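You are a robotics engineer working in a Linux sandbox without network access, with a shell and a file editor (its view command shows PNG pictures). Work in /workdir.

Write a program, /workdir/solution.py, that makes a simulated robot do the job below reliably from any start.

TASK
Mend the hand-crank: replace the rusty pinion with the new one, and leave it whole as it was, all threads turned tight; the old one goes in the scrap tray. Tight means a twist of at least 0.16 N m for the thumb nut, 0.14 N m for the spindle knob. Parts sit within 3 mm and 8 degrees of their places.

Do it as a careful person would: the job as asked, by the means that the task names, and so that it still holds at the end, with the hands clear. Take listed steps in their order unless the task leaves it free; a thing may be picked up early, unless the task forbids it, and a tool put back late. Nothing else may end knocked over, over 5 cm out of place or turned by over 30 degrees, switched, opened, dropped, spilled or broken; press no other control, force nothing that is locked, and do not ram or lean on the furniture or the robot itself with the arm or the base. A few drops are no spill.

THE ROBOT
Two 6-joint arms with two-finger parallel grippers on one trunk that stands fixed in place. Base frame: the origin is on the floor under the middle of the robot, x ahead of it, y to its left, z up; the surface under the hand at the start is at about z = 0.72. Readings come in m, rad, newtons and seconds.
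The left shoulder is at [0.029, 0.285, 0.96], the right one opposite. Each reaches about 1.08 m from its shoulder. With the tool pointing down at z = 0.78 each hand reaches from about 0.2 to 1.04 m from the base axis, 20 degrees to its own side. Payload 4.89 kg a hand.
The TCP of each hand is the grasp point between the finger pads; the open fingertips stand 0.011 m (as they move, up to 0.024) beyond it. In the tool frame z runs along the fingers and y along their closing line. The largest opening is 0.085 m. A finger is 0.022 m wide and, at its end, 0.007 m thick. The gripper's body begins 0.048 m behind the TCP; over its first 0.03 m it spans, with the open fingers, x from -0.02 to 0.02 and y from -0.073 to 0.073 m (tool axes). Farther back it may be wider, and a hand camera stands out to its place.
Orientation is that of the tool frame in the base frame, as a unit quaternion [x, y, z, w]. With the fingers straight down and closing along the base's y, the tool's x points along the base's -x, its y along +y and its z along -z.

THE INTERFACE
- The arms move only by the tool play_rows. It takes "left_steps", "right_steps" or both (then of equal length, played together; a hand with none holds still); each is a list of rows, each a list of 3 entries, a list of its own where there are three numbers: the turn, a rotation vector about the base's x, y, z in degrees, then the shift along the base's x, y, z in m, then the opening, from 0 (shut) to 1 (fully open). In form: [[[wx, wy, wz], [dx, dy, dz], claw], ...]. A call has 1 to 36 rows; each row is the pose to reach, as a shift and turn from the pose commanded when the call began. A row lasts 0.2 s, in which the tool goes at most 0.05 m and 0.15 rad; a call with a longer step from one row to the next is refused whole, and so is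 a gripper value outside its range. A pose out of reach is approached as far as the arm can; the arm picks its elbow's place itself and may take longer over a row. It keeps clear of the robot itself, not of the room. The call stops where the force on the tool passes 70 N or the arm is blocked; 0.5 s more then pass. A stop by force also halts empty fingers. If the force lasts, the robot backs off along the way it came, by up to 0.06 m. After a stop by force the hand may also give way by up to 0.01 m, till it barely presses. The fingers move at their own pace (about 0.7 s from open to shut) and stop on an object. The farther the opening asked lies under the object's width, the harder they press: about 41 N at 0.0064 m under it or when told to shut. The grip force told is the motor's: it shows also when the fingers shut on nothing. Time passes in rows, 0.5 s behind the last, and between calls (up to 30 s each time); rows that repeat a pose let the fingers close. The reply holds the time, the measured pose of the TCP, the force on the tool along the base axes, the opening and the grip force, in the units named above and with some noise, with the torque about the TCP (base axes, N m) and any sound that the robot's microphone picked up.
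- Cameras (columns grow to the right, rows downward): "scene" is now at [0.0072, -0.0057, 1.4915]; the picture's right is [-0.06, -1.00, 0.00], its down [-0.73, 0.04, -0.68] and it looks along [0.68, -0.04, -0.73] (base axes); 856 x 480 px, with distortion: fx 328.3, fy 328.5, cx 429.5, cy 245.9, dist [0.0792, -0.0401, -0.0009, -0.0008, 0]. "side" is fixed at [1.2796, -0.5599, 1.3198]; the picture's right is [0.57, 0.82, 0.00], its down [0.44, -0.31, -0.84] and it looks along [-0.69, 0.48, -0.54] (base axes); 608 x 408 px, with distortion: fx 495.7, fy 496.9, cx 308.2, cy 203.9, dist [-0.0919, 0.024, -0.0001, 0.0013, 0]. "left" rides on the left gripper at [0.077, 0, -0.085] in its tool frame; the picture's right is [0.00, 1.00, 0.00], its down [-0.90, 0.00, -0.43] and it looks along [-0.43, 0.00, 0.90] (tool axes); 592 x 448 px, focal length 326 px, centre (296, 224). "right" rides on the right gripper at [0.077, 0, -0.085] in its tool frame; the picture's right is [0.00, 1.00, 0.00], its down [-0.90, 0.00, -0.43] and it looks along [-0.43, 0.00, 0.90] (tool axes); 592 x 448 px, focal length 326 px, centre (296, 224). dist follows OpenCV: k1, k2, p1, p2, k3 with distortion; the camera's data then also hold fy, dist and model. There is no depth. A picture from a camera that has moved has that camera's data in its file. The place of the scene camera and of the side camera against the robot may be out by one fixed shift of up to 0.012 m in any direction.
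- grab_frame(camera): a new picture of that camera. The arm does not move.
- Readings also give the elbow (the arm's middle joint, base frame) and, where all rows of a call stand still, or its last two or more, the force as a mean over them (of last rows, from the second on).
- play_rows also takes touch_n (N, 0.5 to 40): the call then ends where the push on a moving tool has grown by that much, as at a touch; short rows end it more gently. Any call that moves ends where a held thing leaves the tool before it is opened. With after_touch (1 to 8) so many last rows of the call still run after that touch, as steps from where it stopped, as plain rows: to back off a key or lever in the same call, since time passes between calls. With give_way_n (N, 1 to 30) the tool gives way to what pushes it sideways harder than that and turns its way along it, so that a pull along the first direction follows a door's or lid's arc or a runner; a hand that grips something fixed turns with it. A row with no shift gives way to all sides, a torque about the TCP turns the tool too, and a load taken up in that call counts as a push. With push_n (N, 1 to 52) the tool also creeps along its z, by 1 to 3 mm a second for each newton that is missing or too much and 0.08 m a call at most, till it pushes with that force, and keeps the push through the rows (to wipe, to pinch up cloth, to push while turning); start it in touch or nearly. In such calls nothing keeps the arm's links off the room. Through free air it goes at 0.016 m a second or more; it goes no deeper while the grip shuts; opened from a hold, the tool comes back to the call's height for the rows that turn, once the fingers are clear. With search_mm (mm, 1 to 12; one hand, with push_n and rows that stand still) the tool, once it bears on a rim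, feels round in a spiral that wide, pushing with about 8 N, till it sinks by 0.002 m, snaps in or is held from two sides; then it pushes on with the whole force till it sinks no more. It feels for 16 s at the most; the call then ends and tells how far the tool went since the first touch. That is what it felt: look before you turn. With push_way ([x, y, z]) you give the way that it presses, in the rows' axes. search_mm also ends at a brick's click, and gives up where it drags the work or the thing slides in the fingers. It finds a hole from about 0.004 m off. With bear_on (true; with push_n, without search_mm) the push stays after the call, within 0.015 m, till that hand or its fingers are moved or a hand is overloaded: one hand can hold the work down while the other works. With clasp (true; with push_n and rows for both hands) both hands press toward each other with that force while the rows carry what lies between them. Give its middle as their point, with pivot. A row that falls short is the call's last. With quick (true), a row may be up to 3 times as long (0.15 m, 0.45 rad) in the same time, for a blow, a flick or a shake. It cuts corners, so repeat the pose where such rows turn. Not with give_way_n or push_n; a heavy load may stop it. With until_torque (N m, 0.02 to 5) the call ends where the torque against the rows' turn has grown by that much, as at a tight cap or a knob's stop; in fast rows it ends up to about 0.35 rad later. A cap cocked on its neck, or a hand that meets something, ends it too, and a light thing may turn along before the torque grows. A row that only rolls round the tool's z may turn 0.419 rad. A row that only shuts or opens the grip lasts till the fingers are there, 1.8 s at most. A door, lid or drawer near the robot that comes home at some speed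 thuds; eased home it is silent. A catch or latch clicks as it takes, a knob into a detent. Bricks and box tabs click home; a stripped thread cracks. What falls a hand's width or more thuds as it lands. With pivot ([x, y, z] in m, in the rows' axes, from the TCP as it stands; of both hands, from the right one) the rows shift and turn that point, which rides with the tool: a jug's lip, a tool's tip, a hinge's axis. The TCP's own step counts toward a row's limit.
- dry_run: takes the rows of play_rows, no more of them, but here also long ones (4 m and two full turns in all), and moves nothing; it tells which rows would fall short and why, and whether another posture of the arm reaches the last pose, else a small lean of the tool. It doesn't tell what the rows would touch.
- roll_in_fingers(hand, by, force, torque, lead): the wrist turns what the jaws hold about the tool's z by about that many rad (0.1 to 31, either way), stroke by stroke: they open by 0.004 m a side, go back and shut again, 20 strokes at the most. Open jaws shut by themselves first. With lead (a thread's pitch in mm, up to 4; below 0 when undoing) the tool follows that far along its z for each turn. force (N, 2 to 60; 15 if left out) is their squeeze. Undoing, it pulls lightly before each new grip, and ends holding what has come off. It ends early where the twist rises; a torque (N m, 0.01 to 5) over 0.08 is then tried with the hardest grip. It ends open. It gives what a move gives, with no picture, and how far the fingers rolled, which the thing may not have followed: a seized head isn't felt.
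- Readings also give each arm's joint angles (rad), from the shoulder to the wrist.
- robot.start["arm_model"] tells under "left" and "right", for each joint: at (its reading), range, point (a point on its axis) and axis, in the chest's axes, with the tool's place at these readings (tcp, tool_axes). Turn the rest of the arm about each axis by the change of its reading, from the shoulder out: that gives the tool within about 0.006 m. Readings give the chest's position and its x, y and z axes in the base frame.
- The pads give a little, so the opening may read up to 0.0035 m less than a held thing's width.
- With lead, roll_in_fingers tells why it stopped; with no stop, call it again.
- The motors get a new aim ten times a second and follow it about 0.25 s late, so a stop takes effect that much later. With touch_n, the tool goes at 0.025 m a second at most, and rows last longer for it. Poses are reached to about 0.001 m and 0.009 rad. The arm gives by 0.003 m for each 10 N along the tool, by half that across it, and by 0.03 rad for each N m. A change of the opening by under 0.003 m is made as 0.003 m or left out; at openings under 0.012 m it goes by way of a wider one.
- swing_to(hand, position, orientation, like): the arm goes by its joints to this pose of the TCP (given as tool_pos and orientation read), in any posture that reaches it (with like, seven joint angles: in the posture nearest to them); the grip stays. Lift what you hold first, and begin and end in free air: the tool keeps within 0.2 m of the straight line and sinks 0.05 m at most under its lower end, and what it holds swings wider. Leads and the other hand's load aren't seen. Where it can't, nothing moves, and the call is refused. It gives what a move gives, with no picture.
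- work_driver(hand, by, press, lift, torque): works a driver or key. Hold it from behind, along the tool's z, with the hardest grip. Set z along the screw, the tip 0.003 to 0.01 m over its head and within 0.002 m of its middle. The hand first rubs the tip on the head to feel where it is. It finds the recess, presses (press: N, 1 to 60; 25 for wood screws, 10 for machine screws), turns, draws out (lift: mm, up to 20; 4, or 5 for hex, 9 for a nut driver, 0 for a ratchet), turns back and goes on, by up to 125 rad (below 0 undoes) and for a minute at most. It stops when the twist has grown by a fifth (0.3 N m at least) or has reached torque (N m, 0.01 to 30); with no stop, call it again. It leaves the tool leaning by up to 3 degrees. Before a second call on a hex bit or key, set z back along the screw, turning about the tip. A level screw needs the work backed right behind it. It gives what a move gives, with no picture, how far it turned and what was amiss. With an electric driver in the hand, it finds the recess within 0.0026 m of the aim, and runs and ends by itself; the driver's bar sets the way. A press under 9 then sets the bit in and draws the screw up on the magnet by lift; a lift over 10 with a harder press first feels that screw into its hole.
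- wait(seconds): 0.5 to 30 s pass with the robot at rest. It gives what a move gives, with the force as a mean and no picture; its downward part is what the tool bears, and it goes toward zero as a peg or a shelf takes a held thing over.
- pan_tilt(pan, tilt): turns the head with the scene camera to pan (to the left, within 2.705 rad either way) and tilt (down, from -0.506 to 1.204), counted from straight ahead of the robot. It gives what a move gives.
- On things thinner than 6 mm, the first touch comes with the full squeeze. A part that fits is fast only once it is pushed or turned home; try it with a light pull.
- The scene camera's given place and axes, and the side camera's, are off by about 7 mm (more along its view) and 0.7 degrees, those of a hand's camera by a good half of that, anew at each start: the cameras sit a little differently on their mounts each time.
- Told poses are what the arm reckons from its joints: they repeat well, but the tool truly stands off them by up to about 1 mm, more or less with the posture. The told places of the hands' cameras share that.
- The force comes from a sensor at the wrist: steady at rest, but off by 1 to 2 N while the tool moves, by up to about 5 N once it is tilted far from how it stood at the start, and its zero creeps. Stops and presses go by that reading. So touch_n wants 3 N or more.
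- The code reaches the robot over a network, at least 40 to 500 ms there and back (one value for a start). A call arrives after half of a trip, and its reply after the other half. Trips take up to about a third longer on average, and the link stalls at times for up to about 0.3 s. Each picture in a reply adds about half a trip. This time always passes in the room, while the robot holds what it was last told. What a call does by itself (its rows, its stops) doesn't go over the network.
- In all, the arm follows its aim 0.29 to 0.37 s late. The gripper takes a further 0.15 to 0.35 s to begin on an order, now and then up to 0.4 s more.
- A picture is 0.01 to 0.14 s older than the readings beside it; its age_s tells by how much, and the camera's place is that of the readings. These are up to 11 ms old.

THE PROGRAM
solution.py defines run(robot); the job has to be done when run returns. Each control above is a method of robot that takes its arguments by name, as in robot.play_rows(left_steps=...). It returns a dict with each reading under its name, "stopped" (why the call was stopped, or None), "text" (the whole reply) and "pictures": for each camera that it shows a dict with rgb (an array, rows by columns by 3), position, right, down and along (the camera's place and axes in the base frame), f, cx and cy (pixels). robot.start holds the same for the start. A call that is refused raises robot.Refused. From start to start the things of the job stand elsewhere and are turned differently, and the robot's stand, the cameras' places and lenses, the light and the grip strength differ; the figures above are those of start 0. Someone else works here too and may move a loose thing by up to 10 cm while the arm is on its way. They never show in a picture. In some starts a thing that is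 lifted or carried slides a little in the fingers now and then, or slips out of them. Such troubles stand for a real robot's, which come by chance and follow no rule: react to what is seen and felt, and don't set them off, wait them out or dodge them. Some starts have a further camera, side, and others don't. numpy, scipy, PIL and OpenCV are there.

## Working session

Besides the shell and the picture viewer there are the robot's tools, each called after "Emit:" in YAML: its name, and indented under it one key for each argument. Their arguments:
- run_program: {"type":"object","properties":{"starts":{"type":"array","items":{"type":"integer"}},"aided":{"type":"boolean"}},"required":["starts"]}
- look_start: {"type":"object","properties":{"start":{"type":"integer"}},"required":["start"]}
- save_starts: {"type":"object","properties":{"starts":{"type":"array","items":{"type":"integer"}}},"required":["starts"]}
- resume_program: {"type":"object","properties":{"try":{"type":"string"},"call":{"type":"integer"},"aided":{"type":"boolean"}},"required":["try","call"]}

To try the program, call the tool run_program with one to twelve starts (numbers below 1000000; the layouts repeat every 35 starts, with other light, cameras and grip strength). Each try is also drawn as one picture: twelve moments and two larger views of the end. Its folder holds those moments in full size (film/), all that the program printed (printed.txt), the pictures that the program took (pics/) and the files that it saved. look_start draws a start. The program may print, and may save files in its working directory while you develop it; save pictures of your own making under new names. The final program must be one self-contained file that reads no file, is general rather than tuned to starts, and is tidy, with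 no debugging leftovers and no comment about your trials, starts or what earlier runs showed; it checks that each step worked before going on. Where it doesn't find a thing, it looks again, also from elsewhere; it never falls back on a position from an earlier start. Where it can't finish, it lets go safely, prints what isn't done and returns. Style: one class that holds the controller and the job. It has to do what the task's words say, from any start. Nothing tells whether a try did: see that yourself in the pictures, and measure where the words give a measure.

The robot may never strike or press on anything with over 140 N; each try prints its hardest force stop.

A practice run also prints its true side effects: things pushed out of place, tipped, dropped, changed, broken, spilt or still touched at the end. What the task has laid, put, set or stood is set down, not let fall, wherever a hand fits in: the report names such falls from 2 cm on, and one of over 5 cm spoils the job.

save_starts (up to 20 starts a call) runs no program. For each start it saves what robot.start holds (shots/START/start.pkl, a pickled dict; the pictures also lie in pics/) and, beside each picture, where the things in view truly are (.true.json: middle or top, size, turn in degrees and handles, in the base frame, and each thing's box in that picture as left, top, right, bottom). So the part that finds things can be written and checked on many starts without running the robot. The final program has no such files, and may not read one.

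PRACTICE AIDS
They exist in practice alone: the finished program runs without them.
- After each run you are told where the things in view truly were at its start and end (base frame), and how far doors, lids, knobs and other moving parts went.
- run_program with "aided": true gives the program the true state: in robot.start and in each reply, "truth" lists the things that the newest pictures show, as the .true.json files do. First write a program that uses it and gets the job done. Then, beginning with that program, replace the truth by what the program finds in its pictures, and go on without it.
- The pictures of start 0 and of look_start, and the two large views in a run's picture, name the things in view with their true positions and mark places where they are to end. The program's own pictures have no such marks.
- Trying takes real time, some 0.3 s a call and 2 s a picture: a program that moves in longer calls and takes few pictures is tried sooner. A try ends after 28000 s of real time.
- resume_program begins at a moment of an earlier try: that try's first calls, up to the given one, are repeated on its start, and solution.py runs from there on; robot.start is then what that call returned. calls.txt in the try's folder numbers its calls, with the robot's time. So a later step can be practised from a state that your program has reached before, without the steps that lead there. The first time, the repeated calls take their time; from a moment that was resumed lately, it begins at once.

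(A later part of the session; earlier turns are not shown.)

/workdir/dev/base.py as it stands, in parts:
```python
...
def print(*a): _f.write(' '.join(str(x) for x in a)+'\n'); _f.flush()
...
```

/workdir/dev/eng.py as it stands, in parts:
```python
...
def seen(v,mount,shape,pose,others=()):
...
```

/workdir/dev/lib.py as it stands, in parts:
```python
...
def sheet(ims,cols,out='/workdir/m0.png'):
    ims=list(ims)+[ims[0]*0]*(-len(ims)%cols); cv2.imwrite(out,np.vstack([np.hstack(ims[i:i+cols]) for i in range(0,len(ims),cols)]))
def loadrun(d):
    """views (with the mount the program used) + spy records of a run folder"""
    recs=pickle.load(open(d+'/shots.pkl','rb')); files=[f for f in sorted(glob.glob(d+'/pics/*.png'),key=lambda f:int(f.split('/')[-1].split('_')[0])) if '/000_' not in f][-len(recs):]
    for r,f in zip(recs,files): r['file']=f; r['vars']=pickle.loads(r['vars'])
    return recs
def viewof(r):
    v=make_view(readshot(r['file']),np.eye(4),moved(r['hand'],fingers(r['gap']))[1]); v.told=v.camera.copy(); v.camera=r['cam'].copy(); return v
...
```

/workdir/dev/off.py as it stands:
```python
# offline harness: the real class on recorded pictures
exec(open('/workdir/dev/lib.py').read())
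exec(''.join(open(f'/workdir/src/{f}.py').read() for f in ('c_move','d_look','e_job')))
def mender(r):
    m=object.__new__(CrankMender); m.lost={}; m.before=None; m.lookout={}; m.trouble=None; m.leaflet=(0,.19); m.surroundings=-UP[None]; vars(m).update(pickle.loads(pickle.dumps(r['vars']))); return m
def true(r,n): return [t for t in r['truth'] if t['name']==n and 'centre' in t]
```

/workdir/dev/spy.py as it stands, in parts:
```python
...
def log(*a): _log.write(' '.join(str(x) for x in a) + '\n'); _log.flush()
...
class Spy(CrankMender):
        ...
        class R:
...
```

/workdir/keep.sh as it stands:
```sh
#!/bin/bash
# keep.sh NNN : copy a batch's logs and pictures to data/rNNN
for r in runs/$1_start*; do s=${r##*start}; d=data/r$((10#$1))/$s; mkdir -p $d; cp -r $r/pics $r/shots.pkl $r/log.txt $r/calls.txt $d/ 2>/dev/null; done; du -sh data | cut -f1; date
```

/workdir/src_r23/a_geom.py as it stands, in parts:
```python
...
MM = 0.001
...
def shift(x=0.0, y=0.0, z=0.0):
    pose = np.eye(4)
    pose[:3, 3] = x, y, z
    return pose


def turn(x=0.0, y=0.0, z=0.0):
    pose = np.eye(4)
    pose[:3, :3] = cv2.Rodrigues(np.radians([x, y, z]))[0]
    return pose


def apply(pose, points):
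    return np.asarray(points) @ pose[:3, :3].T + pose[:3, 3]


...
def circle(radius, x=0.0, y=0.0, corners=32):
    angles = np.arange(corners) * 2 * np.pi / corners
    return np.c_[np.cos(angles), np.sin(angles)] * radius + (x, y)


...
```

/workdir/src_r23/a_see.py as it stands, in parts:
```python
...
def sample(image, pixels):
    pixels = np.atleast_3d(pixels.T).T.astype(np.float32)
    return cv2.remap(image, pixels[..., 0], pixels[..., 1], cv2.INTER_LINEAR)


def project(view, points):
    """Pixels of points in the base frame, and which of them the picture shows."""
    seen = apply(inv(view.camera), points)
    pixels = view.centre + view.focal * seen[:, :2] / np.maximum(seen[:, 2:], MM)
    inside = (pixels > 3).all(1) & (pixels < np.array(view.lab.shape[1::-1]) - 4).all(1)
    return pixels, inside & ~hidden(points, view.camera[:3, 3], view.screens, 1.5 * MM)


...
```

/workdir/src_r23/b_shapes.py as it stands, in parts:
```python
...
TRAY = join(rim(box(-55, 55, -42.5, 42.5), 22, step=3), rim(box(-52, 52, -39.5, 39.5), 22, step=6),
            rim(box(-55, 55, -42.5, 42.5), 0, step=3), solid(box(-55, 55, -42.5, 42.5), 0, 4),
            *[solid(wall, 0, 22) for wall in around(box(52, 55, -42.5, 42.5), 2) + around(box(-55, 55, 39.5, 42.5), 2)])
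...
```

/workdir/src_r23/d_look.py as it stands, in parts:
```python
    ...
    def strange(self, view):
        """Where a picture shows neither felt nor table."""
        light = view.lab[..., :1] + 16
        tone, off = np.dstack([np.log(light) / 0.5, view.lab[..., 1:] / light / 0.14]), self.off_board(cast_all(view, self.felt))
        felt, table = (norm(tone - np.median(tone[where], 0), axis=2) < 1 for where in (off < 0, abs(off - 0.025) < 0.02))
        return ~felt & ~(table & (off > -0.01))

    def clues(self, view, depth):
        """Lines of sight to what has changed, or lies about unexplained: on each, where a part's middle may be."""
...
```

Emit:
run_program:
  starts: [58,45,62,37,47,43,44,49,51,54,56,60]
  aided: true

```text
start 58: the program ran to its end; ended at 2038 s after 578 calls; force stops 0; side effects: none; picture: runs/023_start58/film.png
truly, at the start (base frame, m): crank back plate middle [0.819, 0.018, 0.769], turned 5.0 degrees; large gear middle [0.806, 0.017, 0.772], turned 5.0 degrees; new pinion middle [0.673, -0.207, 0.737], turned 121.0 degrees; gear cover middle [0.819, 0.018, 0.758], turned 5.0 degrees; crank arm middle [0.803, 0.047, 0.807], turned 5.0 degrees; thumb nut middle [0.748, 0.012, 0.778], turned 5.0 degrees; thumb nut middle [0.889, 0.025, 0.778], turned 5.0 degrees; spindle knob middle [0.806, 0.017, 0.809], turned 5.0 degrees; scrap tray top [1.012, 0.016, 0.731], turned -18.0 degrees; crank leaflet middle [0.894, 0.236, 0.853], turned 1.0 degrees; teal pile middle [0.402, -0.044, 0.77], turned 2.0 degrees; folded baby t-shirt middle [0.404, -0.037, 0.75], turned 3.0 degrees; folded baby t-shirt middle [0.402, -0.041, 0.73], turned 2.0 degrees; green felt board middle [0.871, -0.048, 0.73],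 turned 2.0 degrees
truly, at the end (base frame, m): crank back plate middle [0.785, -0.004, 0.769], turned 6.0 degrees; large gear middle [0.772, -0.005, 0.772], turned 6.0 degrees; new pinion middle [0.82, 0.0, 0.754], turned -159.0 degrees; gear cover middle [0.784, -0.004, 0.758], turned 6.0 degrees; crank arm middle [0.77, 0.025, 0.807], turned 4.0 degrees; thumb nut middle [0.715, -0.011, 0.778], turned -47.0 degrees; thumb nut middle [0.856, 0.004, 0.778], turned -147.0 degrees; spindle knob middle [0.772, -0.005, 0.809], turned -73.0 degrees; rusty pinion middle [1.022, 0.021, 0.742], turned -51.0 degrees; scrap tray top [1.012, 0.016, 0.731], turned -18.0 degrees
cpu 53 wall 05:41:30+4804 ['t957 scrap: the hand has no room or reach there', 't1242 put_on: the front nut is not where it was']

start 45: the program ran to its end; ended at 1876 s after 469 calls; force stops 0; side effects: none; picture: runs/023_start45/film.png
truly, at the start (base frame, m): crank back plate middle [0.852, 0.181, 0.769], turned -23.0 degrees; large gear middle [0.84, 0.186, 0.772], turned -23.0 degrees; new pinion middle [0.699, 0.068, 0.738], turned 146.0 degrees; gear cover middle [0.852, 0.181, 0.758], turned -23.0 degrees; crank arm middle [0.852, 0.214, 0.807], turned -23.0 degrees; thumb nut middle [0.786, 0.209, 0.778], turned -23.0 degrees; thumb nut middle [0.917, 0.154, 0.778], turned -23.0 degrees; spindle knob middle [0.84, 0.186, 0.809], turned -23.0 degrees; scrap tray top [1.062, 0.109, 0.731], turned 5.0 degrees; crank leaflet middle [0.78, 0.423, 0.853], turned 9.0 degrees; teal pile middle [0.387, 0.124, 0.77], turned 6.0 degrees; folded baby t-shirt middle [0.389, 0.131, 0.75], turned 6.0 degrees
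truly, at the end (base frame, m): crank back plate middle [0.845, 0.163, 0.769], turned -22.0 degrees; new pinion middle [0.878, 0.149, 0.754], turned 141.0 degrees; gear cover middle [0.844, 0.163, 0.758], turned -22.0 degrees; crank arm middle [0.845, 0.196, 0.807], turned -23.0 degrees; thumb nut middle [0.779, 0.19, 0.778], turned -132.0 degrees; thumb nut middle [0.91, 0.136, 0.778], turned -45.0 degrees; spindle knob middle [0.833, 0.168, 0.809], turned 10.0 degrees; rusty pinion middle [1.07, 0.107, 0.742], turned 106.0 degrees; scrap tray top [1.062, 0.109, 0.731], turned 5.0 degrees
cpu 38 wall 05:41:34+4646 []

start 62: the program ran to its end; ended at 1890 s after 463 calls; force stops 0; side effects: none; picture: runs/023_start62/film.png
truly, at the start (base frame, m): crank back plate middle [0.806, 0.028, 0.769], turned -10.0 degrees; large gear middle [0.793, 0.031, 0.772], turned -10.0 degrees; new pinion middle [0.635, -0.125, 0.738], turned -104.0 degrees; gear cover middle [0.806, 0.028, 0.758], turned -10.0 degrees; crank arm middle [0.799, 0.06, 0.807], turned -10.0 degrees; thumb nut middle [0.736, 0.041, 0.778], turned -10.0 degrees; thumb nut middle [0.876, 0.016, 0.778], turned -10.0 degrees; spindle knob middle [0.793, 0.031, 0.809], turned -10.0 degrees; scrap tray top [0.996, -0.036, 0.731], turned 7.0 degrees; crank leaflet middle [0.744, 0.297, 0.853], turned -4.0 degrees; teal pile middle [0.319, -0.018, 0.77], turned 6.0 degrees; folded baby t-shirt middle [0.321, -0.011, 0.75], turned 7.0 degrees
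truly, at the end (base frame, m): crank back plate middle [0.786, 0.021, 0.769], turned -10.0 degrees; large gear middle [0.773, 0.023, 0.772], turned -10.0 degrees; new pinion middle [0.82, 0.015, 0.754], turned -116.0 degrees; gear cover middle [0.786, 0.021, 0.758], turned -10.0 degrees; crank arm middle [0.779, 0.053, 0.807], turned -11.0 degrees; thumb nut middle [0.716, 0.033, 0.778], turned -152.0 degrees; thumb nut middle [0.856, 0.009, 0.778], turned -60.0 degrees; spindle knob middle [0.773, 0.023, 0.809], turned 3.0 degrees; rusty pinion middle [0.997, -0.037, 0.742], turned -51.0 degrees; scrap tray top [0.996, -0.036, 0.731], turned 7.0 degrees
cpu 38 wall 05:42:27+4692 []

start 37: the program ran to its end; ended at 1925 s after 470 calls; force stops 0; side effects: none; picture: runs/023_start37/film.png
truly, at the start (base frame, m): crank back plate middle [0.824, 0.029, 0.769], turned 0.0 degrees; large gear middle [0.811, 0.029, 0.772], turned 0.0 degrees; new pinion middle [0.669, -0.071, 0.738], turned 157.0 degrees; gear cover middle [0.824, 0.029, 0.758], turned 0.0 degrees; crank arm middle [0.811, 0.059, 0.807], turned 0.0 degrees; thumb nut middle [0.753, 0.029, 0.778], turned 0.0 degrees; thumb nut middle [0.895, 0.029, 0.778], turned 0.0 degrees; spindle knob middle [0.811, 0.029, 0.809], turned 0.0 degrees; scrap tray top [1.022, 0.026, 0.731], turned -64.0 degrees; crank leaflet middle [0.944, 0.266, 0.853], turned -3.0 degrees; green felt board middle [0.859, -0.021, 0.73], turned -4.0 degrees
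truly, at the end (base frame, m): crank back plate middle [0.808, 0.036, 0.769], turned 0.0 degrees; large gear middle [0.795, 0.036, 0.772], turned 1.0 degrees; new pinion middle [0.843, 0.036, 0.754], turned -140.0 degrees; gear cover middle [0.808, 0.036, 0.758], turned -1.0 degrees; crank arm middle [0.795, 0.067, 0.807], turned -1.0 degrees; thumb nut middle [0.737, 0.037, 0.778], turned 5.0 degrees; thumb nut middle [0.879, 0.035, 0.778], turned -83.0 degrees; spindle knob middle [0.795, 0.036, 0.809], turned -3.0 degrees; rusty pinion middle [1.024, 0.024, 0.742], turned -66.0 degrees; scrap tray top [1.022, 0.026, 0.731], turned -64.0 degrees
cpu 39 wall 05:42:19+4660 []

start 47: the program ran to its end; ended at 2129 s after 589 calls; force stops 0; side effects: none; picture: runs/023_start47/film.png
truly, at the start (base frame, m): crank back plate middle [0.847, 0.067, 0.769], turned 9.0 degrees; large gear middle [0.834, 0.065, 0.772], turned 9.0 degrees; new pinion middle [0.664, -0.096, 0.738], turned -96.0 degrees; gear cover middle [0.847, 0.067, 0.758], turned 9.0 degrees; crank arm middle [0.829, 0.095, 0.807], turned 9.0 degrees; thumb nut middle [0.777, 0.056, 0.778], turned 9.0 degrees; thumb nut middle [0.917, 0.078, 0.778], turned 9.0 degrees; spindle knob middle [0.834, 0.065, 0.809], turned 9.0 degrees; scrap tray top [1.023, -0.024, 0.731], turned 0.0 degrees; crank leaflet middle [0.898, 0.326, 0.853], turned 2.0 degrees; teal pile middle [0.354, 0.058, 0.77], turned 0.0 degrees; folded baby t-shirt middle [0.356, 0.064, 0.75], turned 1.0 degrees
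truly, at the end (base frame, m): crank back plate middle [0.829, 0.076, 0.769], turned 9.0 degrees; large gear middle [0.817, 0.075, 0.772], turned 9.0 degrees; new pinion middle [0.864, 0.081, 0.754], turned -66.0 degrees; gear cover middle [0.83, 0.076, 0.758], turned 9.0 degrees; crank arm middle [0.813, 0.104, 0.807], turned 7.0 degrees; thumb nut middle [0.759, 0.066, 0.778], turned 172.0 degrees; thumb nut middle [0.9, 0.087, 0.778], turned -15.0 degrees; spindle knob middle [0.816, 0.074, 0.809], turned 4.0 degrees; rusty pinion middle [1.019, -0.017, 0.742], turned 0.0 degrees; scrap tray top [1.023, -0.023, 0.731], turned 0.0 degrees
cpu 85 wall 05:40:52+4944 ['t250 prepare: the new pinion is nowhere to be seen', 't626 take_off: the crank arm has slipped out of the fingers']

start 43: the program ran to its end; ended at 1772 s after 446 calls; force stops 0; side effects: none; picture: runs/023_start43/film.png
truly, at the start (base frame, m): crank back plate middle [0.761, -0.064, 0.769], turned -1.0 degrees; large gear middle [0.748, -0.063, 0.772], turned -1.0 degrees; new pinion middle [0.656, -0.156, 0.738], turned -179.0 degrees; gear cover middle [0.761, -0.064, 0.758], turned -1.0 degrees; crank arm middle [0.748, -0.033, 0.807], turned -1.0 degrees; thumb nut middle [0.69, -0.063, 0.778], turned -1.0 degrees; thumb nut middle [0.832, -0.065, 0.778], turned -1.0 degrees; spindle knob middle [0.748, -0.063, 0.809], turned -1.0 degrees; scrap tray top [0.983, -0.125, 0.731], turned -2.0 degrees; crank leaflet middle [0.899, 0.239, 0.853], turned -6.0 degrees
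truly, at the end (base frame, m): crank back plate middle [0.761, -0.065, 0.769], turned 0.0 degrees; large gear middle [0.749, -0.065, 0.772], turned 0.0 degrees; new pinion middle [0.797, -0.065, 0.754], turned 162.0 degrees; gear cover middle [0.762, -0.065, 0.758], turned 0.0 degrees; crank arm middle [0.749, -0.035, 0.807], turned -1.0 degrees; thumb nut middle [0.69, -0.064, 0.778], turned -25.0 degrees; thumb nut middle [0.832, -0.065, 0.778], turned -53.0 degrees; spindle knob middle [0.748, -0.064, 0.809], turned 61.0 degrees; rusty pinion middle [0.984, -0.123, 0.742], turned 41.0 degrees; scrap tray top [0.983, -0.125, 0.731], turned -2.0 degrees
cpu 37 wall 05:40:51+4457 []

start 44: the program ran to its end; ended at 1736 s after 443 calls; force stops 0; side effects: none; picture: runs/023_start44/film.png
truly, at the start (base frame, m): crank back plate middle [0.805, -0.072, 0.769], turned -26.0 degrees; large gear middle [0.794, -0.066, 0.772], turned -26.0 degrees; new pinion middle [0.639, -0.077, 0.738], turned -140.0 degrees; gear cover middle [0.805, -0.072, 0.758], turned -26.0 degrees; crank arm middle [0.807, -0.039, 0.807], turned -26.0 degrees; thumb nut middle [0.741, -0.041, 0.778], turned -26.0 degrees; thumb nut middle [0.87, -0.103, 0.778], turned -26.0 degrees; spindle knob middle [0.794, -0.066, 0.809], turned -26.0 degrees; scrap tray top [0.985, -0.114, 0.731], turned -2.0 degrees; green felt board middle [0.787, -0.046, 0.73], turned -2.0 degrees; teal pile middle [0.32, -0.006, 0.77], turned -2.0 degrees; folded baby t-shirt middle [0.322, 0.001, 0.75], turned -2.0 degrees; crank leaflet middle [0.858, 0.239, 0.853], turned -6.0 degrees; folded baby t-shirt middle [0.32, -0.003, 0.73], turned -3.0 degrees; scrap tray middle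 [0.985, -0.114, 0.738], turned -2.0 degrees
truly, at the end (base frame, m): crank back plate middle [0.805, -0.072, 0.769], turned -26.0 degrees; large gear middle [0.793, -0.067, 0.772], turned -25.0 degrees; new pinion middle [0.837, -0.088, 0.754], turned 168.0 degrees; gear cover middle [0.805, -0.072, 0.758], turned -26.0 degrees; crank arm middle [0.807, -0.04, 0.807], turned -27.0 degrees; thumb nut middle [0.741, -0.042, 0.778], turned -168.0 degrees; thumb nut middle [0.869, -0.103, 0.778], turned -150.0 degrees; spindle knob middle [0.793, -0.067, 0.809], turned 78.0 degrees; rusty pinion middle [0.987, -0.115, 0.742], turned 36.0 degrees; scrap tray top [0.985, -0.114, 0.731], turned -2.0 degrees
cpu 36 wall 05:41:39+4330 []

start 49: the program ran to its end; ended at 1764 s after 447 calls; force stops 0; side effects: none; picture: runs/023_start49/film.png
truly, at the start (base frame, m): crank back plate middle [0.738, -0.191, 0.769], turned 30.0 degrees; large gear middle [0.727, -0.198, 0.772], turned 30.0 degrees; new pinion middle [0.594, -0.239, 0.738], turned -6.0 degrees; gear cover middle [0.738, -0.191, 0.758], turned 30.0 degrees; crank arm middle [0.711, -0.172, 0.807], turned 30.0 degrees; thumb nut middle [0.676, -0.227, 0.778], turned 30.0 degrees; thumb nut middle [0.799, -0.156, 0.778], turned 30.0 degrees; spindle knob middle [0.727, -0.198, 0.809], turned 30.0 degrees; scrap tray top [0.923, -0.203, 0.731], turned 101.0 degrees; crank leaflet middle [0.795, 0.092, 0.853], turned -2.0 degrees; teal pile middle [0.332, -0.12, 0.77], turned -7.0 degrees; green felt board middle [0.798, -0.21, 0.73], turned -6.0 degrees; folded baby t-shirt middle [0.335, -0.113, 0.75], turned -6.0 degrees
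truly, at the end (base frame, m): crank back plate middle [0.737, -0.192, 0.769], turned 30.0 degrees; large gear middle [0.726, -0.199, 0.772], turned 29.0 degrees; new pinion middle [0.768, -0.175, 0.754], turned 15.0 degrees; gear cover middle [0.738, -0.192, 0.758], turned 30.0 degrees; crank arm middle [0.712, -0.172, 0.807], turned 28.0 degrees; thumb nut middle [0.676, -0.227, 0.778], turned -57.0 degrees; thumb nut middle [0.799, -0.157, 0.778], turned -23.0 degrees; spindle knob middle [0.726, -0.198, 0.809], turned 47.0 degrees; rusty pinion middle [0.925, -0.203, 0.742], turned 28.0 degrees; scrap tray top [0.923, -0.203, 0.731], turned 101.0 degrees
cpu 37 wall 05:40:52+4518 []

start 51: the program ran to its end; ended at 2005 s after 636 calls; force stops 0; side effects: none; picture: runs/023_start51/film.png
truly, at the start (base frame, m): crank back plate middle [0.817, 0.105, 0.769], turned -76.0 degrees; large gear middle [0.814, 0.118, 0.772], turned -76.0 degrees; new pinion middle [0.7, 0.132, 0.738], turned -165.0 degrees; gear cover middle [0.817, 0.105, 0.758], turned -76.0 degrees; crank arm middle [0.843, 0.125, 0.807], turned -76.0 degrees; thumb nut middle [0.8, 0.174, 0.778], turned -76.0 degrees; thumb nut middle [0.834, 0.036, 0.778], turned -76.0 degrees; spindle knob middle [0.814, 0.118, 0.809], turned -76.0 degrees; scrap tray top [0.748, -0.144, 0.731], turned -85.0 degrees; scrap tray middle [0.748, -0.144, 0.738], turned -85.0 degrees; teal pile middle [0.766, 0.53, 0.77], turned -84.0 degrees; folded baby t-shirt middle [0.773, 0.528, 0.75], turned -84.0 degrees; folded baby t-shirt middle [0.769, 0.53, 0.73], turned -85.0 degrees; green felt board middle [0.789, 0.061, 0.73], turned -85.0 degrees; yellow baby t-shirt middle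 [0.864, -0.409, 0.756], its own corners (two of the hem, then the upper outer ends) [[0.833, -0.432, 0.731], [0.811, -0.37, 0.726], [0.817, -0.353, 0.725], [0.934, -0.452, 0.725]], the middle of its top edge [0.849, -0.374, 0.758], 21% lying open
truly, at the end (base frame, m): crank back plate middle [0.815, 0.105, 0.769], turned -76.0 degrees; new pinion middle [0.824, 0.071, 0.754], turned 164.0 degrees; gear cover middle [0.814, 0.105, 0.758], turned -76.0 degrees; crank arm middle [0.84, 0.127, 0.807], turned -73.0 degrees; thumb nut middle [0.798, 0.174, 0.778], turned 28.0 degrees; thumb nut middle [0.832, 0.036, 0.778], turned 50.0 degrees; spindle knob middle [0.812, 0.118, 0.809], turned -94.0 degrees; rusty pinion middle [0.747, -0.144, 0.742], turned -8.0 degrees; scrap tray top [0.747, -0.144, 0.731], turned -85.0 degrees
cpu 43 wall 05:40:50+5195 ['t1069 put_on: the new pinion does not go home', 't1481 put_on: the rear nut is not between the fingers']

start 54: the program ran to its end; ended at 1951 s after 517 calls; force stops 0; side effects: none; picture: runs/023_start54/film.png
truly, at the start (base frame, m): crank back plate middle [0.826, 0.07, 0.769], turned -97.0 degrees; large gear middle [0.828, 0.083, 0.772], turned -97.0 degrees; new pinion middle [0.705, 0.117, 0.738], turned 130.0 degrees; gear cover middle [0.826, 0.07, 0.758], turned -97.0 degrees; crank arm middle [0.858, 0.08, 0.807], turned -97.0 degrees; thumb nut middle [0.835, 0.141, 0.778], turned -97.0 degrees; thumb nut middle [0.818, 0.0, 0.778], turned -97.0 degrees; spindle knob middle [0.828, 0.083, 0.809], turned -97.0 degrees; scrap tray top [0.806, -0.137, 0.731], turned -100.0 degrees; scrap tray middle [0.806, -0.137, 0.738], turned -100.0 degrees; yellow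 baby t-shirt middle [0.796, -0.446, 0.756], its own corners (two of the hem, then the upper outer ends) [[0.762, -0.466, 0.731], [0.747, -0.402, 0.726], [0.755, -0.386, 0.725], [0.861, -0.497, 0.725]], the middle of its top edge [0.784, -0.41, 0.758], 21% lying open; pink washing basket middle [0.79, -0.441, 0.75], turned -90.0 degrees; teal pile middle [0.793, 0.498, 0.77], turned -90.0 degrees; folded baby t-shirt middle [0.8, 0.496, 0.75], turned -90.0 degrees; green felt board middle [0.768, 0.029, 0.73], turned -90.0 degrees; folded baby t-shirt middle [0.796, 0.497, 0.73], turned -91.0 degrees
truly, at the end (base frame, m): crank back plate middle [0.826, 0.07, 0.769], turned -97.0 degrees; new pinion middle [0.822, 0.035, 0.754], turned 39.0 degrees; gear cover middle [0.826, 0.07, 0.758], turned -97.0 degrees; crank arm middle [0.857, 0.079, 0.807], turned -98.0 degrees; thumb nut middle [0.834, 0.141, 0.778], turned -118.0 degrees; thumb nut middle [0.818, 0.0, 0.778], turned 57.0 degrees; spindle knob middle [0.828, 0.083, 0.809], turned -97.0 degrees; rusty pinion middle [0.805, -0.139, 0.742], turned 6.0 degrees; scrap tray top [0.806, -0.137, 0.731], turned -100.0 degrees
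cpu 51 wall 05:42:24+4574 ['t944 scrap: the rusty pinion is not in the tray', 't1013 scrap: the rusty pinion has been stood up']

start 56: the program ran to its end; ended at 1833 s after 442 calls; force stops 0; side effects: none; picture: runs/023_start56/film.png
truly, at the start (base frame, m): crank back plate middle [0.741, 0.009, 0.769], turned 18.0 degrees; large gear middle [0.728, 0.005, 0.772], turned 18.0 degrees; new pinion middle [0.579, -0.179, 0.738], turned 2.0 degrees; gear cover middle [0.741, 0.009, 0.758], turned 18.0 degrees; crank arm middle [0.719, 0.034, 0.807], turned 18.0 degrees; thumb nut middle [0.673, -0.012, 0.778], turned 18.0 degrees; thumb nut middle [0.809, 0.031, 0.778], turned 18.0 degrees; spindle knob middle [0.728, 0.005, 0.809], turned 18.0 degrees; scrap tray top [0.94, 0.023, 0.731], turned 81.0 degrees; crank leaflet middle [0.699, 0.237, 0.853], turned 8.0 degrees; green felt board middle [0.779, -0.029, 0.73], turned 5.0 degrees
truly, at the end (base frame, m): crank back plate middle [0.741, 0.009, 0.769], turned 18.0 degrees; large gear middle [0.728, 0.005, 0.772], turned 17.0 degrees; new pinion middle [0.774, 0.02, 0.754], turned 4.0 degrees; gear cover middle [0.741, 0.009, 0.758], turned 18.0 degrees; crank arm middle [0.72, 0.034, 0.807], turned 16.0 degrees; thumb nut middle [0.673, -0.013, 0.778], turned -8.0 degrees; thumb nut middle [0.808, 0.03, 0.778], turned -30.0 degrees; spindle knob middle [0.728, 0.005, 0.809], turned 76.0 degrees; rusty pinion middle [0.942, 0.026, 0.742], turned 50.0 degrees; scrap tray top [0.94, 0.023, 0.731], turned 81.0 degrees
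cpu 41 wall 05:42:26+4473 []

start 60: the program ran to its end; ended at 1833 s after 442 calls; force stops 0; side effects: none; picture: runs/023_start60/film.png
truly, at the start (base frame, m): crank back plate middle [0.767, -0.029, 0.769], turned 2.0 degrees; large gear middle [0.754, -0.029, 0.772], turned 2.0 degrees; new pinion middle [0.638, -0.128, 0.738], turned -132.0 degrees; gear cover middle [0.767, -0.029, 0.758], turned 2.0 degrees; crank arm middle [0.753, 0.001, 0.807], turned 2.0 degrees; thumb nut middle [0.696, -0.031, 0.778], turned 2.0 degrees; thumb nut middle [0.838, -0.027, 0.778], turned 2.0 degrees; spindle knob middle [0.754, -0.029, 0.809], turned 2.0 degrees; scrap tray top [0.962, 0.02, 0.731], turned 87.0 degrees; crank leaflet middle [0.803, 0.224, 0.853], turned -5.0 degrees; green felt board middle [0.794, -0.073, 0.73], turned -3.0 degrees
truly, at the end (base frame, m): crank back plate middle [0.767, -0.028, 0.769], turned 2.0 degrees; large gear middle [0.754, -0.029, 0.772], turned 2.0 degrees; new pinion middle [0.802, -0.027, 0.754], turned -132.0 degrees; gear cover middle [0.767, -0.028, 0.758], turned 2.0 degrees; crank arm middle [0.754, 0.001, 0.807], turned 0.0 degrees; thumb nut middle [0.696, -0.03, 0.778], turned -111.0 degrees; thumb nut middle [0.838, -0.026, 0.778], turned -19.0 degrees; spindle knob middle [0.754, -0.029, 0.809], turned 30.0 degrees; rusty pinion middle [0.963, 0.02, 0.742], turned -35.0 degrees; scrap tray top [0.962, 0.02, 0.731], turned 87.0 degrees
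cpu 36 wall 05:41:36+4447 []
```

```bash
cd /workdir && ./keep.sh 023; cat sl.sh; for s in 58 47 51 54; do echo == $s; grep -n -E "TROUBLE|heard|sound|thud" data/r23/$s/log.txt | cut -c1-200; done
```

```text
2.3G
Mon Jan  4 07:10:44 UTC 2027
#!/bin/bash
# sl.sh dir from to : part of a log, shortened
sed -n "/$2/,/$3/p" data/$1/log.txt | sed -E 's/ w[0-9]+ / /; s/stopped in row ([0-9]+) \((left|right) hand\): the force on the tool changed.*/TOUCH \1/; s/; the commanded.*//; s/ [0-9.]+s$//; s/^ +//; s/  +/ /g' | cut -c1-${4:-170}
== 58
230:TROUBLE the hand has no room or reach there
404:TROUBLE the front nut is not where it was
== 47
142:TROUBLE the new pinion is nowhere to be seen
243:  t626 w1418 travel<set_down (826.1 -39.2 815.2 y-0.3 t0.5) F[0.1, 0.2, 0.3] g0.0/33 heard: thud / stopped in row 3 (left hand): the held thing left the tool; the commanded pose is now the measure
244:TROUBLE the crank arm has slipped out of the fingers
== 51
338:TROUBLE the new pinion does not go home
506:TROUBLE the rear nut is not between the fingers
== 54
228:TROUBLE the rusty pinion is not in the tray
264:TROUBLE the rusty pinion has been stood up
```

```bash
cd /workdir && ./sl.sh r23/47 "spot TRAY" "TROUBLE" 150 | grep -v -E "^t[0-9]+ " | head -70; echo; ./sl.sh r23/54 "STEP scrap" "been stood up" 160 | head -70
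```

```text
locate spot TRAY (1022.6 -24.5 726.8 y0.1 t0.0) q=0.82 d 
PIC 13 overview 
locate spot TRAY (1022.9 -23.8 726.8 y0.3 t0.0) q=0.83 d 
PIC 14 look_round LOST new pinion [0.567, -0.08, 0.738] tilt0
PIC 15 look_round LOST new pinion [0.567, -0.08, 0.738] tilt0
PIC 16 look_round LOST new pinion [0.567, -0.08, 0.738] tilt0
locate inspect PINION (665.9 -106.3 716.8 y-0.2 t10.4) q=0.06
locate inspect PINION (647.4 -101.2 736.9 y-169.1 t167.1) q=0.07
locate inspect PINION (650.7 -100.4 729.2 y95.5 t107.8) q=0.18
locate inspect PINION (654.5 -101.3 716.3 y16.2 t23.3) q=0.07
PIC 17 look_round LOST new pinion [0.567, -0.08, 0.738] tilt0
PIC 18 look_round LOST new pinion [0.567, -0.08, 0.738] tilt0
PIC 19 look_round LOST new pinion [0.567, -0.08, 0.738] tilt0
locate inspect PINION (568.9 -105.8 714.3 y14.4 t0.8) q=0.09
locate inspect PINION (558.6 -101.6 736.6 y-115.3 t172.8) q=0.08
locate inspect PINION (560.1 -103.5 741.6 y87.6 t109.9) q=0.22
locate inspect PINION (567.9 -105.6 714.8 y12.9 t4.4) q=0.08
PIC 20 look_round LOST new pinion [0.567, -0.08, 0.738] tilt0
PIC 21 look_round LOST new pinion [0.567, -0.08, 0.738] tilt0
PIC 22 look_round LOST new pinion [0.567, -0.08, 0.738] tilt0
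locate inspect PINION (875.6 67.5 750.1 y4.2 t8.7) q=0.13
locate inspect PINION (874.3 62.4 773.0 y-56.3 t167.1) q=0.05
locate inspect PINION (870.5 65.8 771.2 y-0.2 t97.5) q=0.16
locate inspect PINION (865.9 76.1 762.9 y-5.1 t38.3) q=0.13
PIC 23 look_round LOST new pinion [0.567, -0.08, 0.738] tilt0
PIC 24 look_round LOST new pinion [0.567, -0.08, 0.738] tilt0
PIC 25 look_round LOST new pinion [0.567, -0.08, 0.738] tilt0
locate inspect PINION (843.7 76.7 715.4 y-1.3 t2.2) q=0.00
locate inspect PINION (835.4 63.5 742.3 y24.3 t175.5) q=0.00
locate inspect PINION (867.1 53.8 737.0 y145.9 t88.7) q=0.00
locate inspect PINION (837.2 62.4 730.7 y29.3 t11.2) q=0.00
PIC 26 overview LOST new pinion [0.567, -0.08, 0.738] tilt0
PIC 27 look_round LOST new pinion [0.567, -0.08, 0.738] tilt0
PIC 28 look_round LOST new pinion [0.567, -0.08, 0.738] tilt0
PIC 29 look_round LOST new pinion [0.567, -0.08, 0.738] tilt0
locate inspect PINION (964.2 -108.4 717.8 y4.2 t7.8) q=0.07
locate inspect PINION (962.7 -98.3 736.7 y166.8 t161.5) q=0.07
locate inspect PINION (966.0 -101.9 730.9 y-74.2 t105.3) q=0.16
locate inspect PINION (953.6 -95.0 716.7 y27.7 t62.0) q=0.09
PIC 30 overview LOST new pinion [0.567, -0.08, 0.738] tilt0
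PIC 31 look_round LOST new pinion [0.567, -0.08, 0.738] tilt0
PIC 32 look_round LOST new pinion [0.567, -0.08, 0.738] tilt0
PIC 33 look_round LOST new pinion [0.567, -0.08, 0.738] tilt0
locate inspect PINION (774.9 -105.6 716.7 y-0.3 t12.5) q=0.07
locate inspect PINION (789.8 -101.4 736.7 y-164.0 t165.5) q=0.06
locate inspect PINION (785.1 -109.3 733.9 y91.9 t108.2) q=0.12
locate inspect PINION (784.6 -113.0 714.2 y-0.3 t19.9) q=0.07
TROUBLE the new pinion is nowhere to be seen
locate spot TRAY (1022.9 -23.7 726.8 y0.3 t0.0) q=0.82 d 
PIC 38 look_round LOST new pinion [0.567, -0.08, 0.738] tilt0
PIC 39 look_round LOST new pinion [0.567, -0.08, 0.738] tilt0
PIC 40 look_round LOST new pinion [0.567, -0.08, 0.738] tilt0
locate inspect PINION (566.4 -80.4 726.8 y-13.1 t0.3) q=0.64
locate inspect PINION (566.5 -80.3 736.8 y84.3 t179.4) q=0.33
locate inspect PINION (572.2 -79.1 737.5 y-169.4 t104.4) q=0.16
locate inspect PINION (566.5 -80.3 726.7 y17.0 t0.3) q=0.64
PIC 41 draw_near 
locate follow_crank (846.9 67.0 726.8 y9.0 t0.0) q=0.71 d (-0.4 0.2 0.0 y0.0 t0.0)
STEP take_off knob
PIC 42 overview plate[-17. 9.9 0.2] dy0 tilt0; knob[-17.1 10. 0.2] dy0 tilt0; crank arm[-17.5 10.8 0.2] dy-1 tilt1; rear nut[-17.8 10. 0.4] dy0 tilt0;
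locate spot plate (830.1 76.6 726.8 y8.3 t0.0) q=0.76 d 
PIC 43 overview plate[-17. 9.9 0.2] dy0 tilt0; knob[-17.1 10. 0.2] dy0 tilt0; crank arm[-17.5 10.8 0.2] dy-1 tilt1; rear nut[-17.8 10. 0.4] dy0 tilt0;
locate spot plate (830.0 76.8 726.8 y8.3 t0.0) q=0.74 d 
PIC 44 reach_on_crank 
locate follow_crank (829.4 76.6 726.8 y8.3 t0.0) q=0.74 d (-0.6 -0.1 0.0 y-0.0 t0.0)
PIC 45 follow_loose crank arm[-0.3 2. -1.8] dy1 tilt6
locate follow_loose KNOB (652.1 -57.8 726.8 y-90.0 t0.0) q=0.49 d (-0.4 0.2 0.0 y0.0 t0.0)
STEP take_off crank arm
PIC 46 overview crank arm[-0.3 2. -1.8] dy1 tilt6
locate spot plate (830.2 76.6 726.8 y8.4 t0.0) q=0.75 d 

STEP scrap rusty pinion
t888 travel<overview (822.4 252.2 840.7 y-30.6 t0.1) F[-0.1, 0.5, 0.6] g85.3/0 
t891 travel<overview (712.1 -91.1 1053.3 y-0.5 t7.8) F[0.4, 1.0, 0.9] g85.3/0 
PIC 32 overview 
locate spot TRAY (806.4 -138.2 726.9 y-100.3 t0.0) q=0.84 d 
t895 travel<overview (714.2 69.6 1057.7 y-0.6 t0.6) F[0.2, 0.3, 1.7] g85.3/0 
PIC 33 overview 
locate spot plate (827.0 69.4 726.9 y-97.0 t0.0) q=0.51 d 
t902 travel<reach_on_crank (823.7 34.3 847.2 y-104.6 t0.3) F[0.3, 0.0, 1.2] g85.3/0 
PIC 34 reach_on_crank 
locate follow_crank (826.8 69.7 726.9 y-96.9 t0.0) q=0.66 d (-0.3 -0.2 0.0 y0.0 t0.0)
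t906 set_gap<reach_for (823.5 34.3 847.5 y-104.5 t0.3) F[0.2, -0.1, 1.0] g28.4/0 
t907 reach_for<reach_on_crank (822.3 35.5 809.4 y-104.5 t0.2) F[-0.3, 0.5, 1.5] g28.4/0 
t910 feel<reach_for (822.1 35.4 779.4 y-104.5 t0.3) F[-0.3, 0.4, 1.0] g28.4/0 
t913 settle<reach_for (822.2 35.4 779.5 y-104.5 t0.2) F[-0.3, 0.4, 1.2] g28.4/0 
t915 set_gap<hold (822.3 35.4 779.6 y-104.5 t0.2) F[0.8, -0.2, 1.4] g16.6/41 
t916 take_from_crank<take (822.7 35.6 781.6 y-104.5 t0.2) F[0.3, 0.2, 0.4] g16.6/41 
t918 take_from_crank<take (822.9 35.4 808.0 y-104.5 t0.2) F[-0.1, 0.4, 0.0] g16.6/40 
t920 travel<scrap (822.8 35.5 850.5 y-104.5 t0.5) F[-0.4, 0.5, 0.2] g16.6/41 
t923 travel<scrap (801.3 -137.0 851.2 y-29.0 t10.3) F[0.1, 1.3, 0.5] g16.6/41 
t925 travel<scrap (801.9 -135.6 814.5 y-28.4 t9.6) F[0.3, 0.7, 0.6] g16.6/41 
PIC 35 scrap rusty pinion[-1.2 0.7 0.3] dy1 tilt10
locate scrap TRAY (806.2 -137.8 726.9 y-100.4 t0.0) q=0.74 d 
t928 travel<set_down (802.2 -135.8 799.3 y-28.4 t10.2) F[0.8, 0.6, 1.3] g16.6/41 
t929 travel<set_down (802.6 -135.6 788.3 y-28.4 t10.2) F[0.3, 0.3, 0.1] g16.6/41 
t934 feel<set_down (801.3 -135.7 769.4 y-28.4 t10.2) F[0.1, 0.7, 1.6] g16.6/41 TOUCH 20
t936 set_gap<release (802.4 -135.6 769.4 y-28.4 t10.2) F[0.0, 0.7, 0.7] g28.4/0 
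t938 release<set_down (794.8 -132.1 813.7 y-28.4 t10.2) F[0.4, 0.8, 0.9] g28.4/0 
t940 set_gap<release (794.8 -132.1 813.4 y-28.4 t10.2) F[0.2, 0.9, 1.0] g85.3/0 
t942 travel<overview (713.4 -91.2 1053.3 y-0.1 t7.8) F[0.3, 0.5, 0.4] g85.3/0 
PIC 36 overview rusty pinion[ 0.4 0.7 -2.6] dy-0 tilt0
locate spot TRAY (801.4 -137.4 726.9 y-100.5 t0.0) q=0.80 d 
TROUBLE the rusty pinion is not in the tray
t945 travel<overview (712.2 -91.5 1053.5 y-0.7 t7.8) F[0.0, 0.5, 0.4] g85.3/0 
PIC 37 overview tray[4.6 0.4 0.1] dy1 tilt0; LOST rusty pinion [0.806, -0.137, 0.742] tilt0
locate spot TRAY (801.7 -137.6 726.9 y-100.6 t0.0) q=0.80 d 
t949 travel<overview (713.7 70.3 1056.2 y-0.8 t0.3) F[0.6, 0.2, 1.0] g85.3/0 
PIC 38 overview tray[4.3 0.6 0.1] dy1 tilt0; LOST rusty pinion [0.806, -0.137, 0.742] tilt0
locate spot plate (826.9 69.5 726.9 y-97.0 t0.0) q=0.59 d 
t955 travel<look_round (773.6 -109.6 805.5 y72.0 t0.3) F[-0.2, 0.7, 1.1] g85.3/0 
t956 travel<look_round (773.5 -109.2 797.1 y71.4 t0.3) F[0.2, 1.0, 1.3] g85.3/0 
PIC 39 look_round tray[4.3 0.6 0.1] dy1 tilt0; LOST rusty pinion [0.806, -0.137, 0.742] tilt0
t962 travel<look_round (777.6 -119.9 796.8 y-28.7 t0.1) F[-0.3, 1.0, 1.1] g85.3/0 
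PIC 40 look_round tray[4.3 0.6 0.1] dy1 tilt0; LOST rusty pinion [0.806, -0.137, 0.742] tilt0
t967 travel<look_round (767.0 -121.7 797.2 y-128.7 t0.1) F[0.0, 0.6, 1.2] g85.3/0 
PIC 41 look_round tray[4.3 0.6 0.1] dy1 tilt0; LOST rusty pinion [0.806, -0.137, 0.742] tilt0
locate inspect PINION (807.2 -138.4 730.8 y23.5 t0.7) q=0.47
locate inspect PINION (819.4 -134.0 752.0 y-44.9 t166.8) q=0.08
locate inspect PINION (813.6 -130.5 739.9 y-114.2 t106.7) q=0.21
locate inspect PINION (807.2 -138.4 730.8 y23.5 t0.7) q=0.47
t979 travel<overview (713.9 70.7 1056.2 y-0.5 t0.2) F[0.4, 0.7, 0.4] g85.3/0 
PIC 42 overview tray[4.3 0.6 0.1] dy1 tilt0
locate spot plate (826.7 69.1 726.9 y-97.0 t0.0) q=0.59 d 
t985 travel<stand_up (798.6 -133.7 806.5 y-29.8 t10.1) F[-0.3, 1.0, 1.7] g85.3/0 
t986 travel<stand_up (798.8 -133.5 802.0 y-30.2 t10.0) F[0.0, 0.7, 1.6] g85.3/0 
t988 set_gap<reach_for (798.8 -133.5 802.1 y-30.2 t10.0) F[-0.2, 0.6, 1.3] g39.2/0 
t989 reach_for<stand_up (800.6 -134.7 787.5 y-30.1 t10.0) F[0.1, 0.4, 1.5] g39.2/0 
t992 feel<reach_for (806.1 -137.8 757.0 y-30.1 t10.0) F[0.0, 0.2, 1.5] g39.2/0 
t995 settle<reach_for (806.1 -137.8 757.2 y-30.1 t10.0) F[-0.1, 0.2, 1.5] g39.2/0 
t996 set_gap<hold (806.1 -137.9 757.3 y-30.2 t10.0) F[-0.1, 0.4, 1.9] g26.3/41 
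t998 rise<stand_up (805.9 -137.6 787.1 y-30.2 t10.0) F[-0.1, 0.7, 0.8] g26.3/41 
t999 travel<set_down (806.0 -137.6 787.2 y-30.2 t10.0) F[-0.4, 0.4, 1.0] g26.3/41 
t1001 travel<set_down (700.8 -139.9 787.2 y-30.1 t10.1) F[-0.5, 0.3, 0.6] g26.3/41 
t1003 travel<set_down (701.1 -141.2 770.9 y-30.2 t10.0) F[-0.1, 0.9, 1.3] g26.3/41 
t1007 feel<set_down (700.7 -141.4 753.3 y-30.2 t10.0) F[-0.1, 0.6, 1.8] g26.3/40 TOUCH 19
t1009 set_gap<release (700.7 -141.4 753.3 y-30.2 t10.0) F[-0.3, 0.6, 1.3] g38.9/0 
t1011 release<set_down (694.4 -137.2 797.0 y-30.1 t10.1) F[-0.2, 1.2, 0.8] g38.9/0 
t1013 set_gap<release (694.3 -137.3 797.2 y-30.2 t10.0) F[0.0, 0.7, 1.0] g85.3/0 
TROUBLE the rusty pinion has been stood up
```

```bash
cd /workdir && cat dev/pv.py dev/lib.py; cat dev/t_clue.py | head -30
```

```text
# pv.py dir ids... : recorded pictures with what the program then believed
import sys; A=sys.argv[1:]
exec(open('/workdir/dev/off.py').read())
ims=[]
for a in A:
    if '/' in a: R=loadrun('data/'+a); d=a; continue
    r=R[int(a)]; m=mender(r); type(m).hand=r['hand']; v=viewof(r)
    im=draw(m.past_load(v),[(m.things(),np.eye(4))],text=d+' '+a); ims.append(im if len(A)<6 else cv2.resize(im,None,fx=.66,fy=.66,interpolation=cv2.INTER_AREA))
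sheet(ims,2 if len(A)<6 else 3)
import sys; sys.path.insert(0,'/workdir')
from types import SimpleNamespace
for f in('a_geom','a_see','b_shapes','b_parts'): exec(open(f'/workdir/src/{f}.py').read())
import json,glob,pickle,time,truth
def handof(st,side):
    p=shift(*st[side+'_tool_pos']); p[:3,:3]=Rotation.from_quat(st[side+'_orientation']).as_matrix(); return p@turn(y=180)
def readshot(f):
    c=json.load(open(f[:-4]+'.json')); c['rgb']=cv2.imread(f)[:,:,::-1].copy(); return c
def draw(v,items,scale=1,crop=None,text=None):
    im=cv2.resize(v.rgb[:,:,::-1],None,fx=scale,fy=scale,interpolation=cv2.INTER_CUBIC); al=[]
    for sh,p in items:
        P,D,w=facing_edges(v,sh,p); uv,ok=project(v,P); al.append(uv[ok])
        for q,ww in zip(uv[ok],w[ok]): cv2.circle(im,tuple(np.round(((q+0.5)*scale-0.5)*8).astype(int)),5 if scale<2 else 8,(255,255,0) if ww>0.35 else (255,0,255),-1,cv2.LINE_AA,3)
    if crop and sum(map(len,al)):
        al=np.vstack(al); c=(al.min(0)+al.max(0))/2*scale; r=int(((al.max(0)-al.min(0)).max()/2+10)*scale)
        im=cv2.resize(cv2.getRectSubPix(im,(2*r,2*r),tuple(c)),(crop,crop),interpolation=cv2.INTER_AREA)
    elif crop: im=cv2.resize(im,(crop,crop))
    if text: cv2.putText(im,text,(4,16),0,0.5,(0,255,255),1,cv2.LINE_AA)
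    return im
def sheet(ims,cols,out='/workdir/m0.png'):
    ims=list(ims)+[ims[0]*0]*(-len(ims)%cols); cv2.imwrite(out,np.vstack([np.hstack(ims[i:i+cols]) for i in range(0,len(ims),cols)]))
def loadrun(d):
    """views (with the mount the program used) + spy records of a run folder"""
    recs=pickle.load(open(d+'/shots.pkl','rb')); files=[f for f in sorted(glob.glob(d+'/pics/*.png'),key=lambda f:int(f.split('/')[-1].split('_')[0])) if '/000_' not in f][-len(recs):]
    for r,f in zip(recs,files): r['file']=f; r['vars']=pickle.loads(r['vars'])
    return recs
def viewof(r):
    v=make_view(readshot(r['file']),np.eye(4),moved(r['hand'],fingers(r['gap']))[1]); v.told=v.camera.copy(); v.camera=r['cam'].copy(); return v
def ps(p): return '(%.1f %.1f %.1f y%.1f t%.1f)' % (*(p[:3, 3] * 1000), yaw_of(p), tilt_of(p))
exec(open('/workdir/dev/off.py').read())
ims=[]
for s in (1,2,4,5,12,15,17,23,0):
    R=loadrun(f'data/r18/{s}' if s else 'data/r17'); i=[k for k,r in enumerate(R) if 'tray' in r['vars']['at']][0]
    k=[k for k,r in enumerate(R) if r['by']=='overview' and R[k-1]['by']=='look_round'][0] if s else 25
    m=mender(R[i if s else 25]); v=viewof(R[k])
    if not s:
        for n in OVER_THE_PINION: m.forget(n)
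    m.map_surroundings(v); L=m.clues(v); im=v.rgb[:,:,::-1].copy()
    for n,l in enumerate(L): c=tuple(project(v,l[:1])[0][0].astype(int)); cv2.circle(im,c,14,(255,255,0),1); cv2.putText(im,str(n),(c[0]+14,c[1]),0,.6,(255,255,0),2)
    ims.append(cv2.resize(im,None,fx=.55,fy=.55,interpolation=cv2.INTER_AREA))
sheet(ims,3)
```

```bash
cd /workdir && cat > dev/t_clue.py <<'E'
import sys; A=sys.argv[1:]
exec(open('/workdir/dev/off.py').read())
ims=[]
for a in A:
    if '/' in a: R=loadrun('data/'+a); d=a; continue
    k,j=map(int,(a+':'+a).split(':')[:2]); m=mender(R[j]); v=viewof(R[k])
    L=m.clues(v,.018); im=v.rgb[:,:,::-1].copy(); st=m.strange(v)
    cs,_=cv2.findContours(st.astype(np.uint8),cv2.RETR_LIST,cv2.CHAIN_APPROX_NONE); cv2.drawContours(im,cs,-1,(0,0,255),1)
    for n,l in enumerate(L): c=tuple(project(v,l[:1])[0][0].astype(int)); cv2.circle(im,c,14,(255,255,0),1); cv2.putText(im,str(n),(c[0]+14,c[1]),0,.6,(255,255,0),2)
    ims.append(im)
sheet(ims,2)
E
grep -n PIC data/r23/47/log.txt | head -14 | cut -c1-100; python3 dev/t_clue.py r23/47 11:14 26 30 r23/54 36
```

```text
7:   PIC 0 find_board 
11:   PIC 1 overview 
14:   PIC 2 overview 
20:   PIC 3 overview 
23:   PIC 4 look_round 
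25:   PIC 5 look_round 
27:   PIC 6 look_round 
29:   PIC 7 look_round 
31:   PIC 8 look_round 
33:   PIC 9 look_round 
35:   PIC 10 look_round 
45:   PIC 11 overview 
49:   PIC 12 overview 
52:   PIC 13 overview 
```

View /workdir/m0.png

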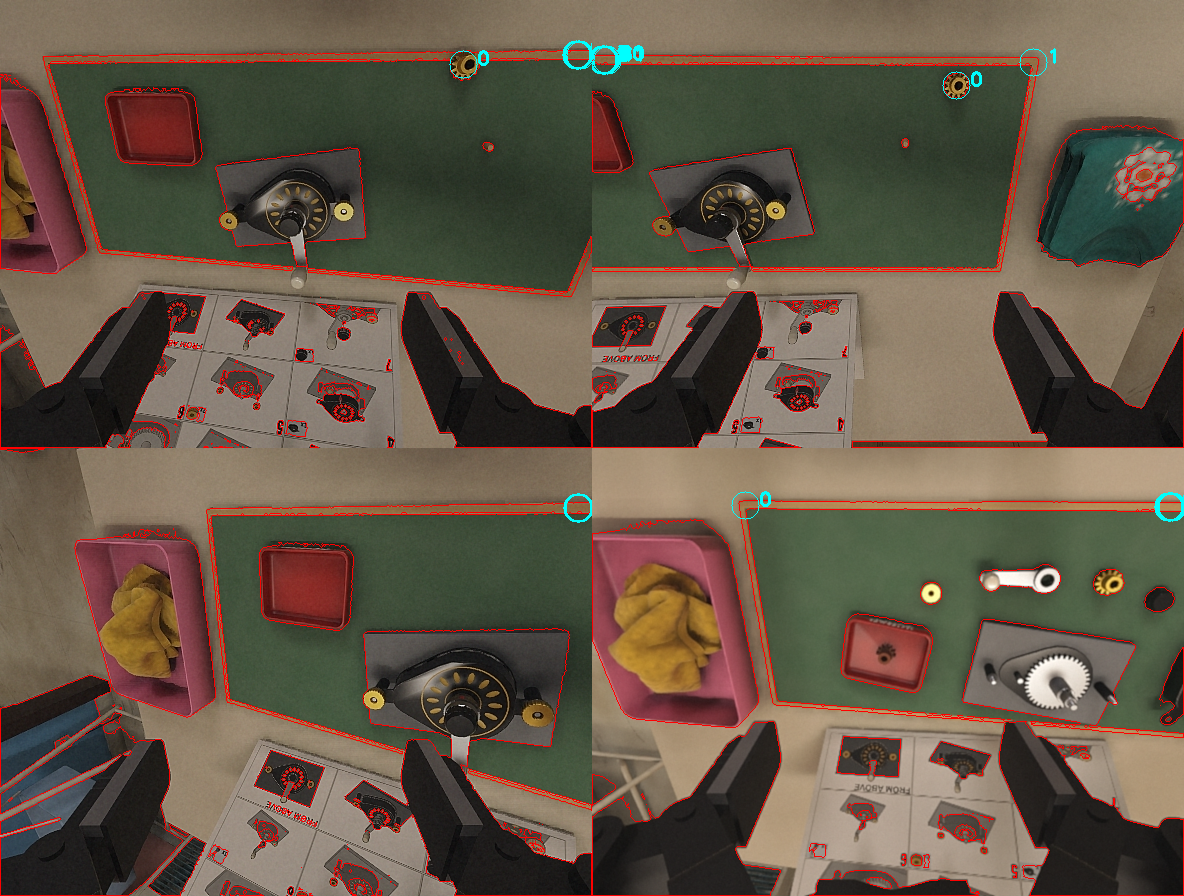

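```bash
cd /workdir && cat > dev/t_tray.py <<'E'
exec(open('/workdir/dev/off.py').read())
out=[];ims=[]
for d in sorted(glob.glob('data/r2[023]/*')+glob.glob('data/r18/*')):
    try: R=loadrun(d)
    except Exception as e: continue
    L=open(d+'/log.txt').read().split('\n'); seen=set()
    for i,l in enumerate(L):
        if 'locate spot TRAY' in l and 'PIC' in L[i-1]:
            k=int(L[i-1].split()[1]); r=R[k]
            import re; g=list(map(float,re.search(r'\((\S+) (\S+) (\S+) y(\S+) t(\S+)\) q=(\S+)',l).groups()))
            if g[5]<.55: continue
            tray=shift(*np.array(g[:3])*MM)@turn(z=g[3]); t=true(r,'rusty pinion'); ins=bool(t) and norm(np.array(t[0]['centre'][:2])-tray[:2,3])<.05
            if ins in seen: continue
            seen.add(ins); out.append((d,k,ins,tray,r))
pickle.dump(out,open('/tmp/tray.pkl','wb'))
for d,k,ins,tray,r in sorted(out,key=lambda o:o[2]):
    view=viewof(r)
    floor = np.mgrid[-0.048:0.049:0.002, -0.036:0.037:0.002, 0.016:0.017]
    pixels, shown = project(view, apply(tray, floor.reshape(3, -1).T))
    ims.append(cv2.resize(sample(view.rgb,pixels)[0].reshape(*floor.shape[1:3],3)[:,:,::-1],None,fx=2,fy=2))
sheet(ims,16); print(len(out),sum(o[2] for o in out))
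E
python3 dev/t_tray.py
```

```text
46 22
```

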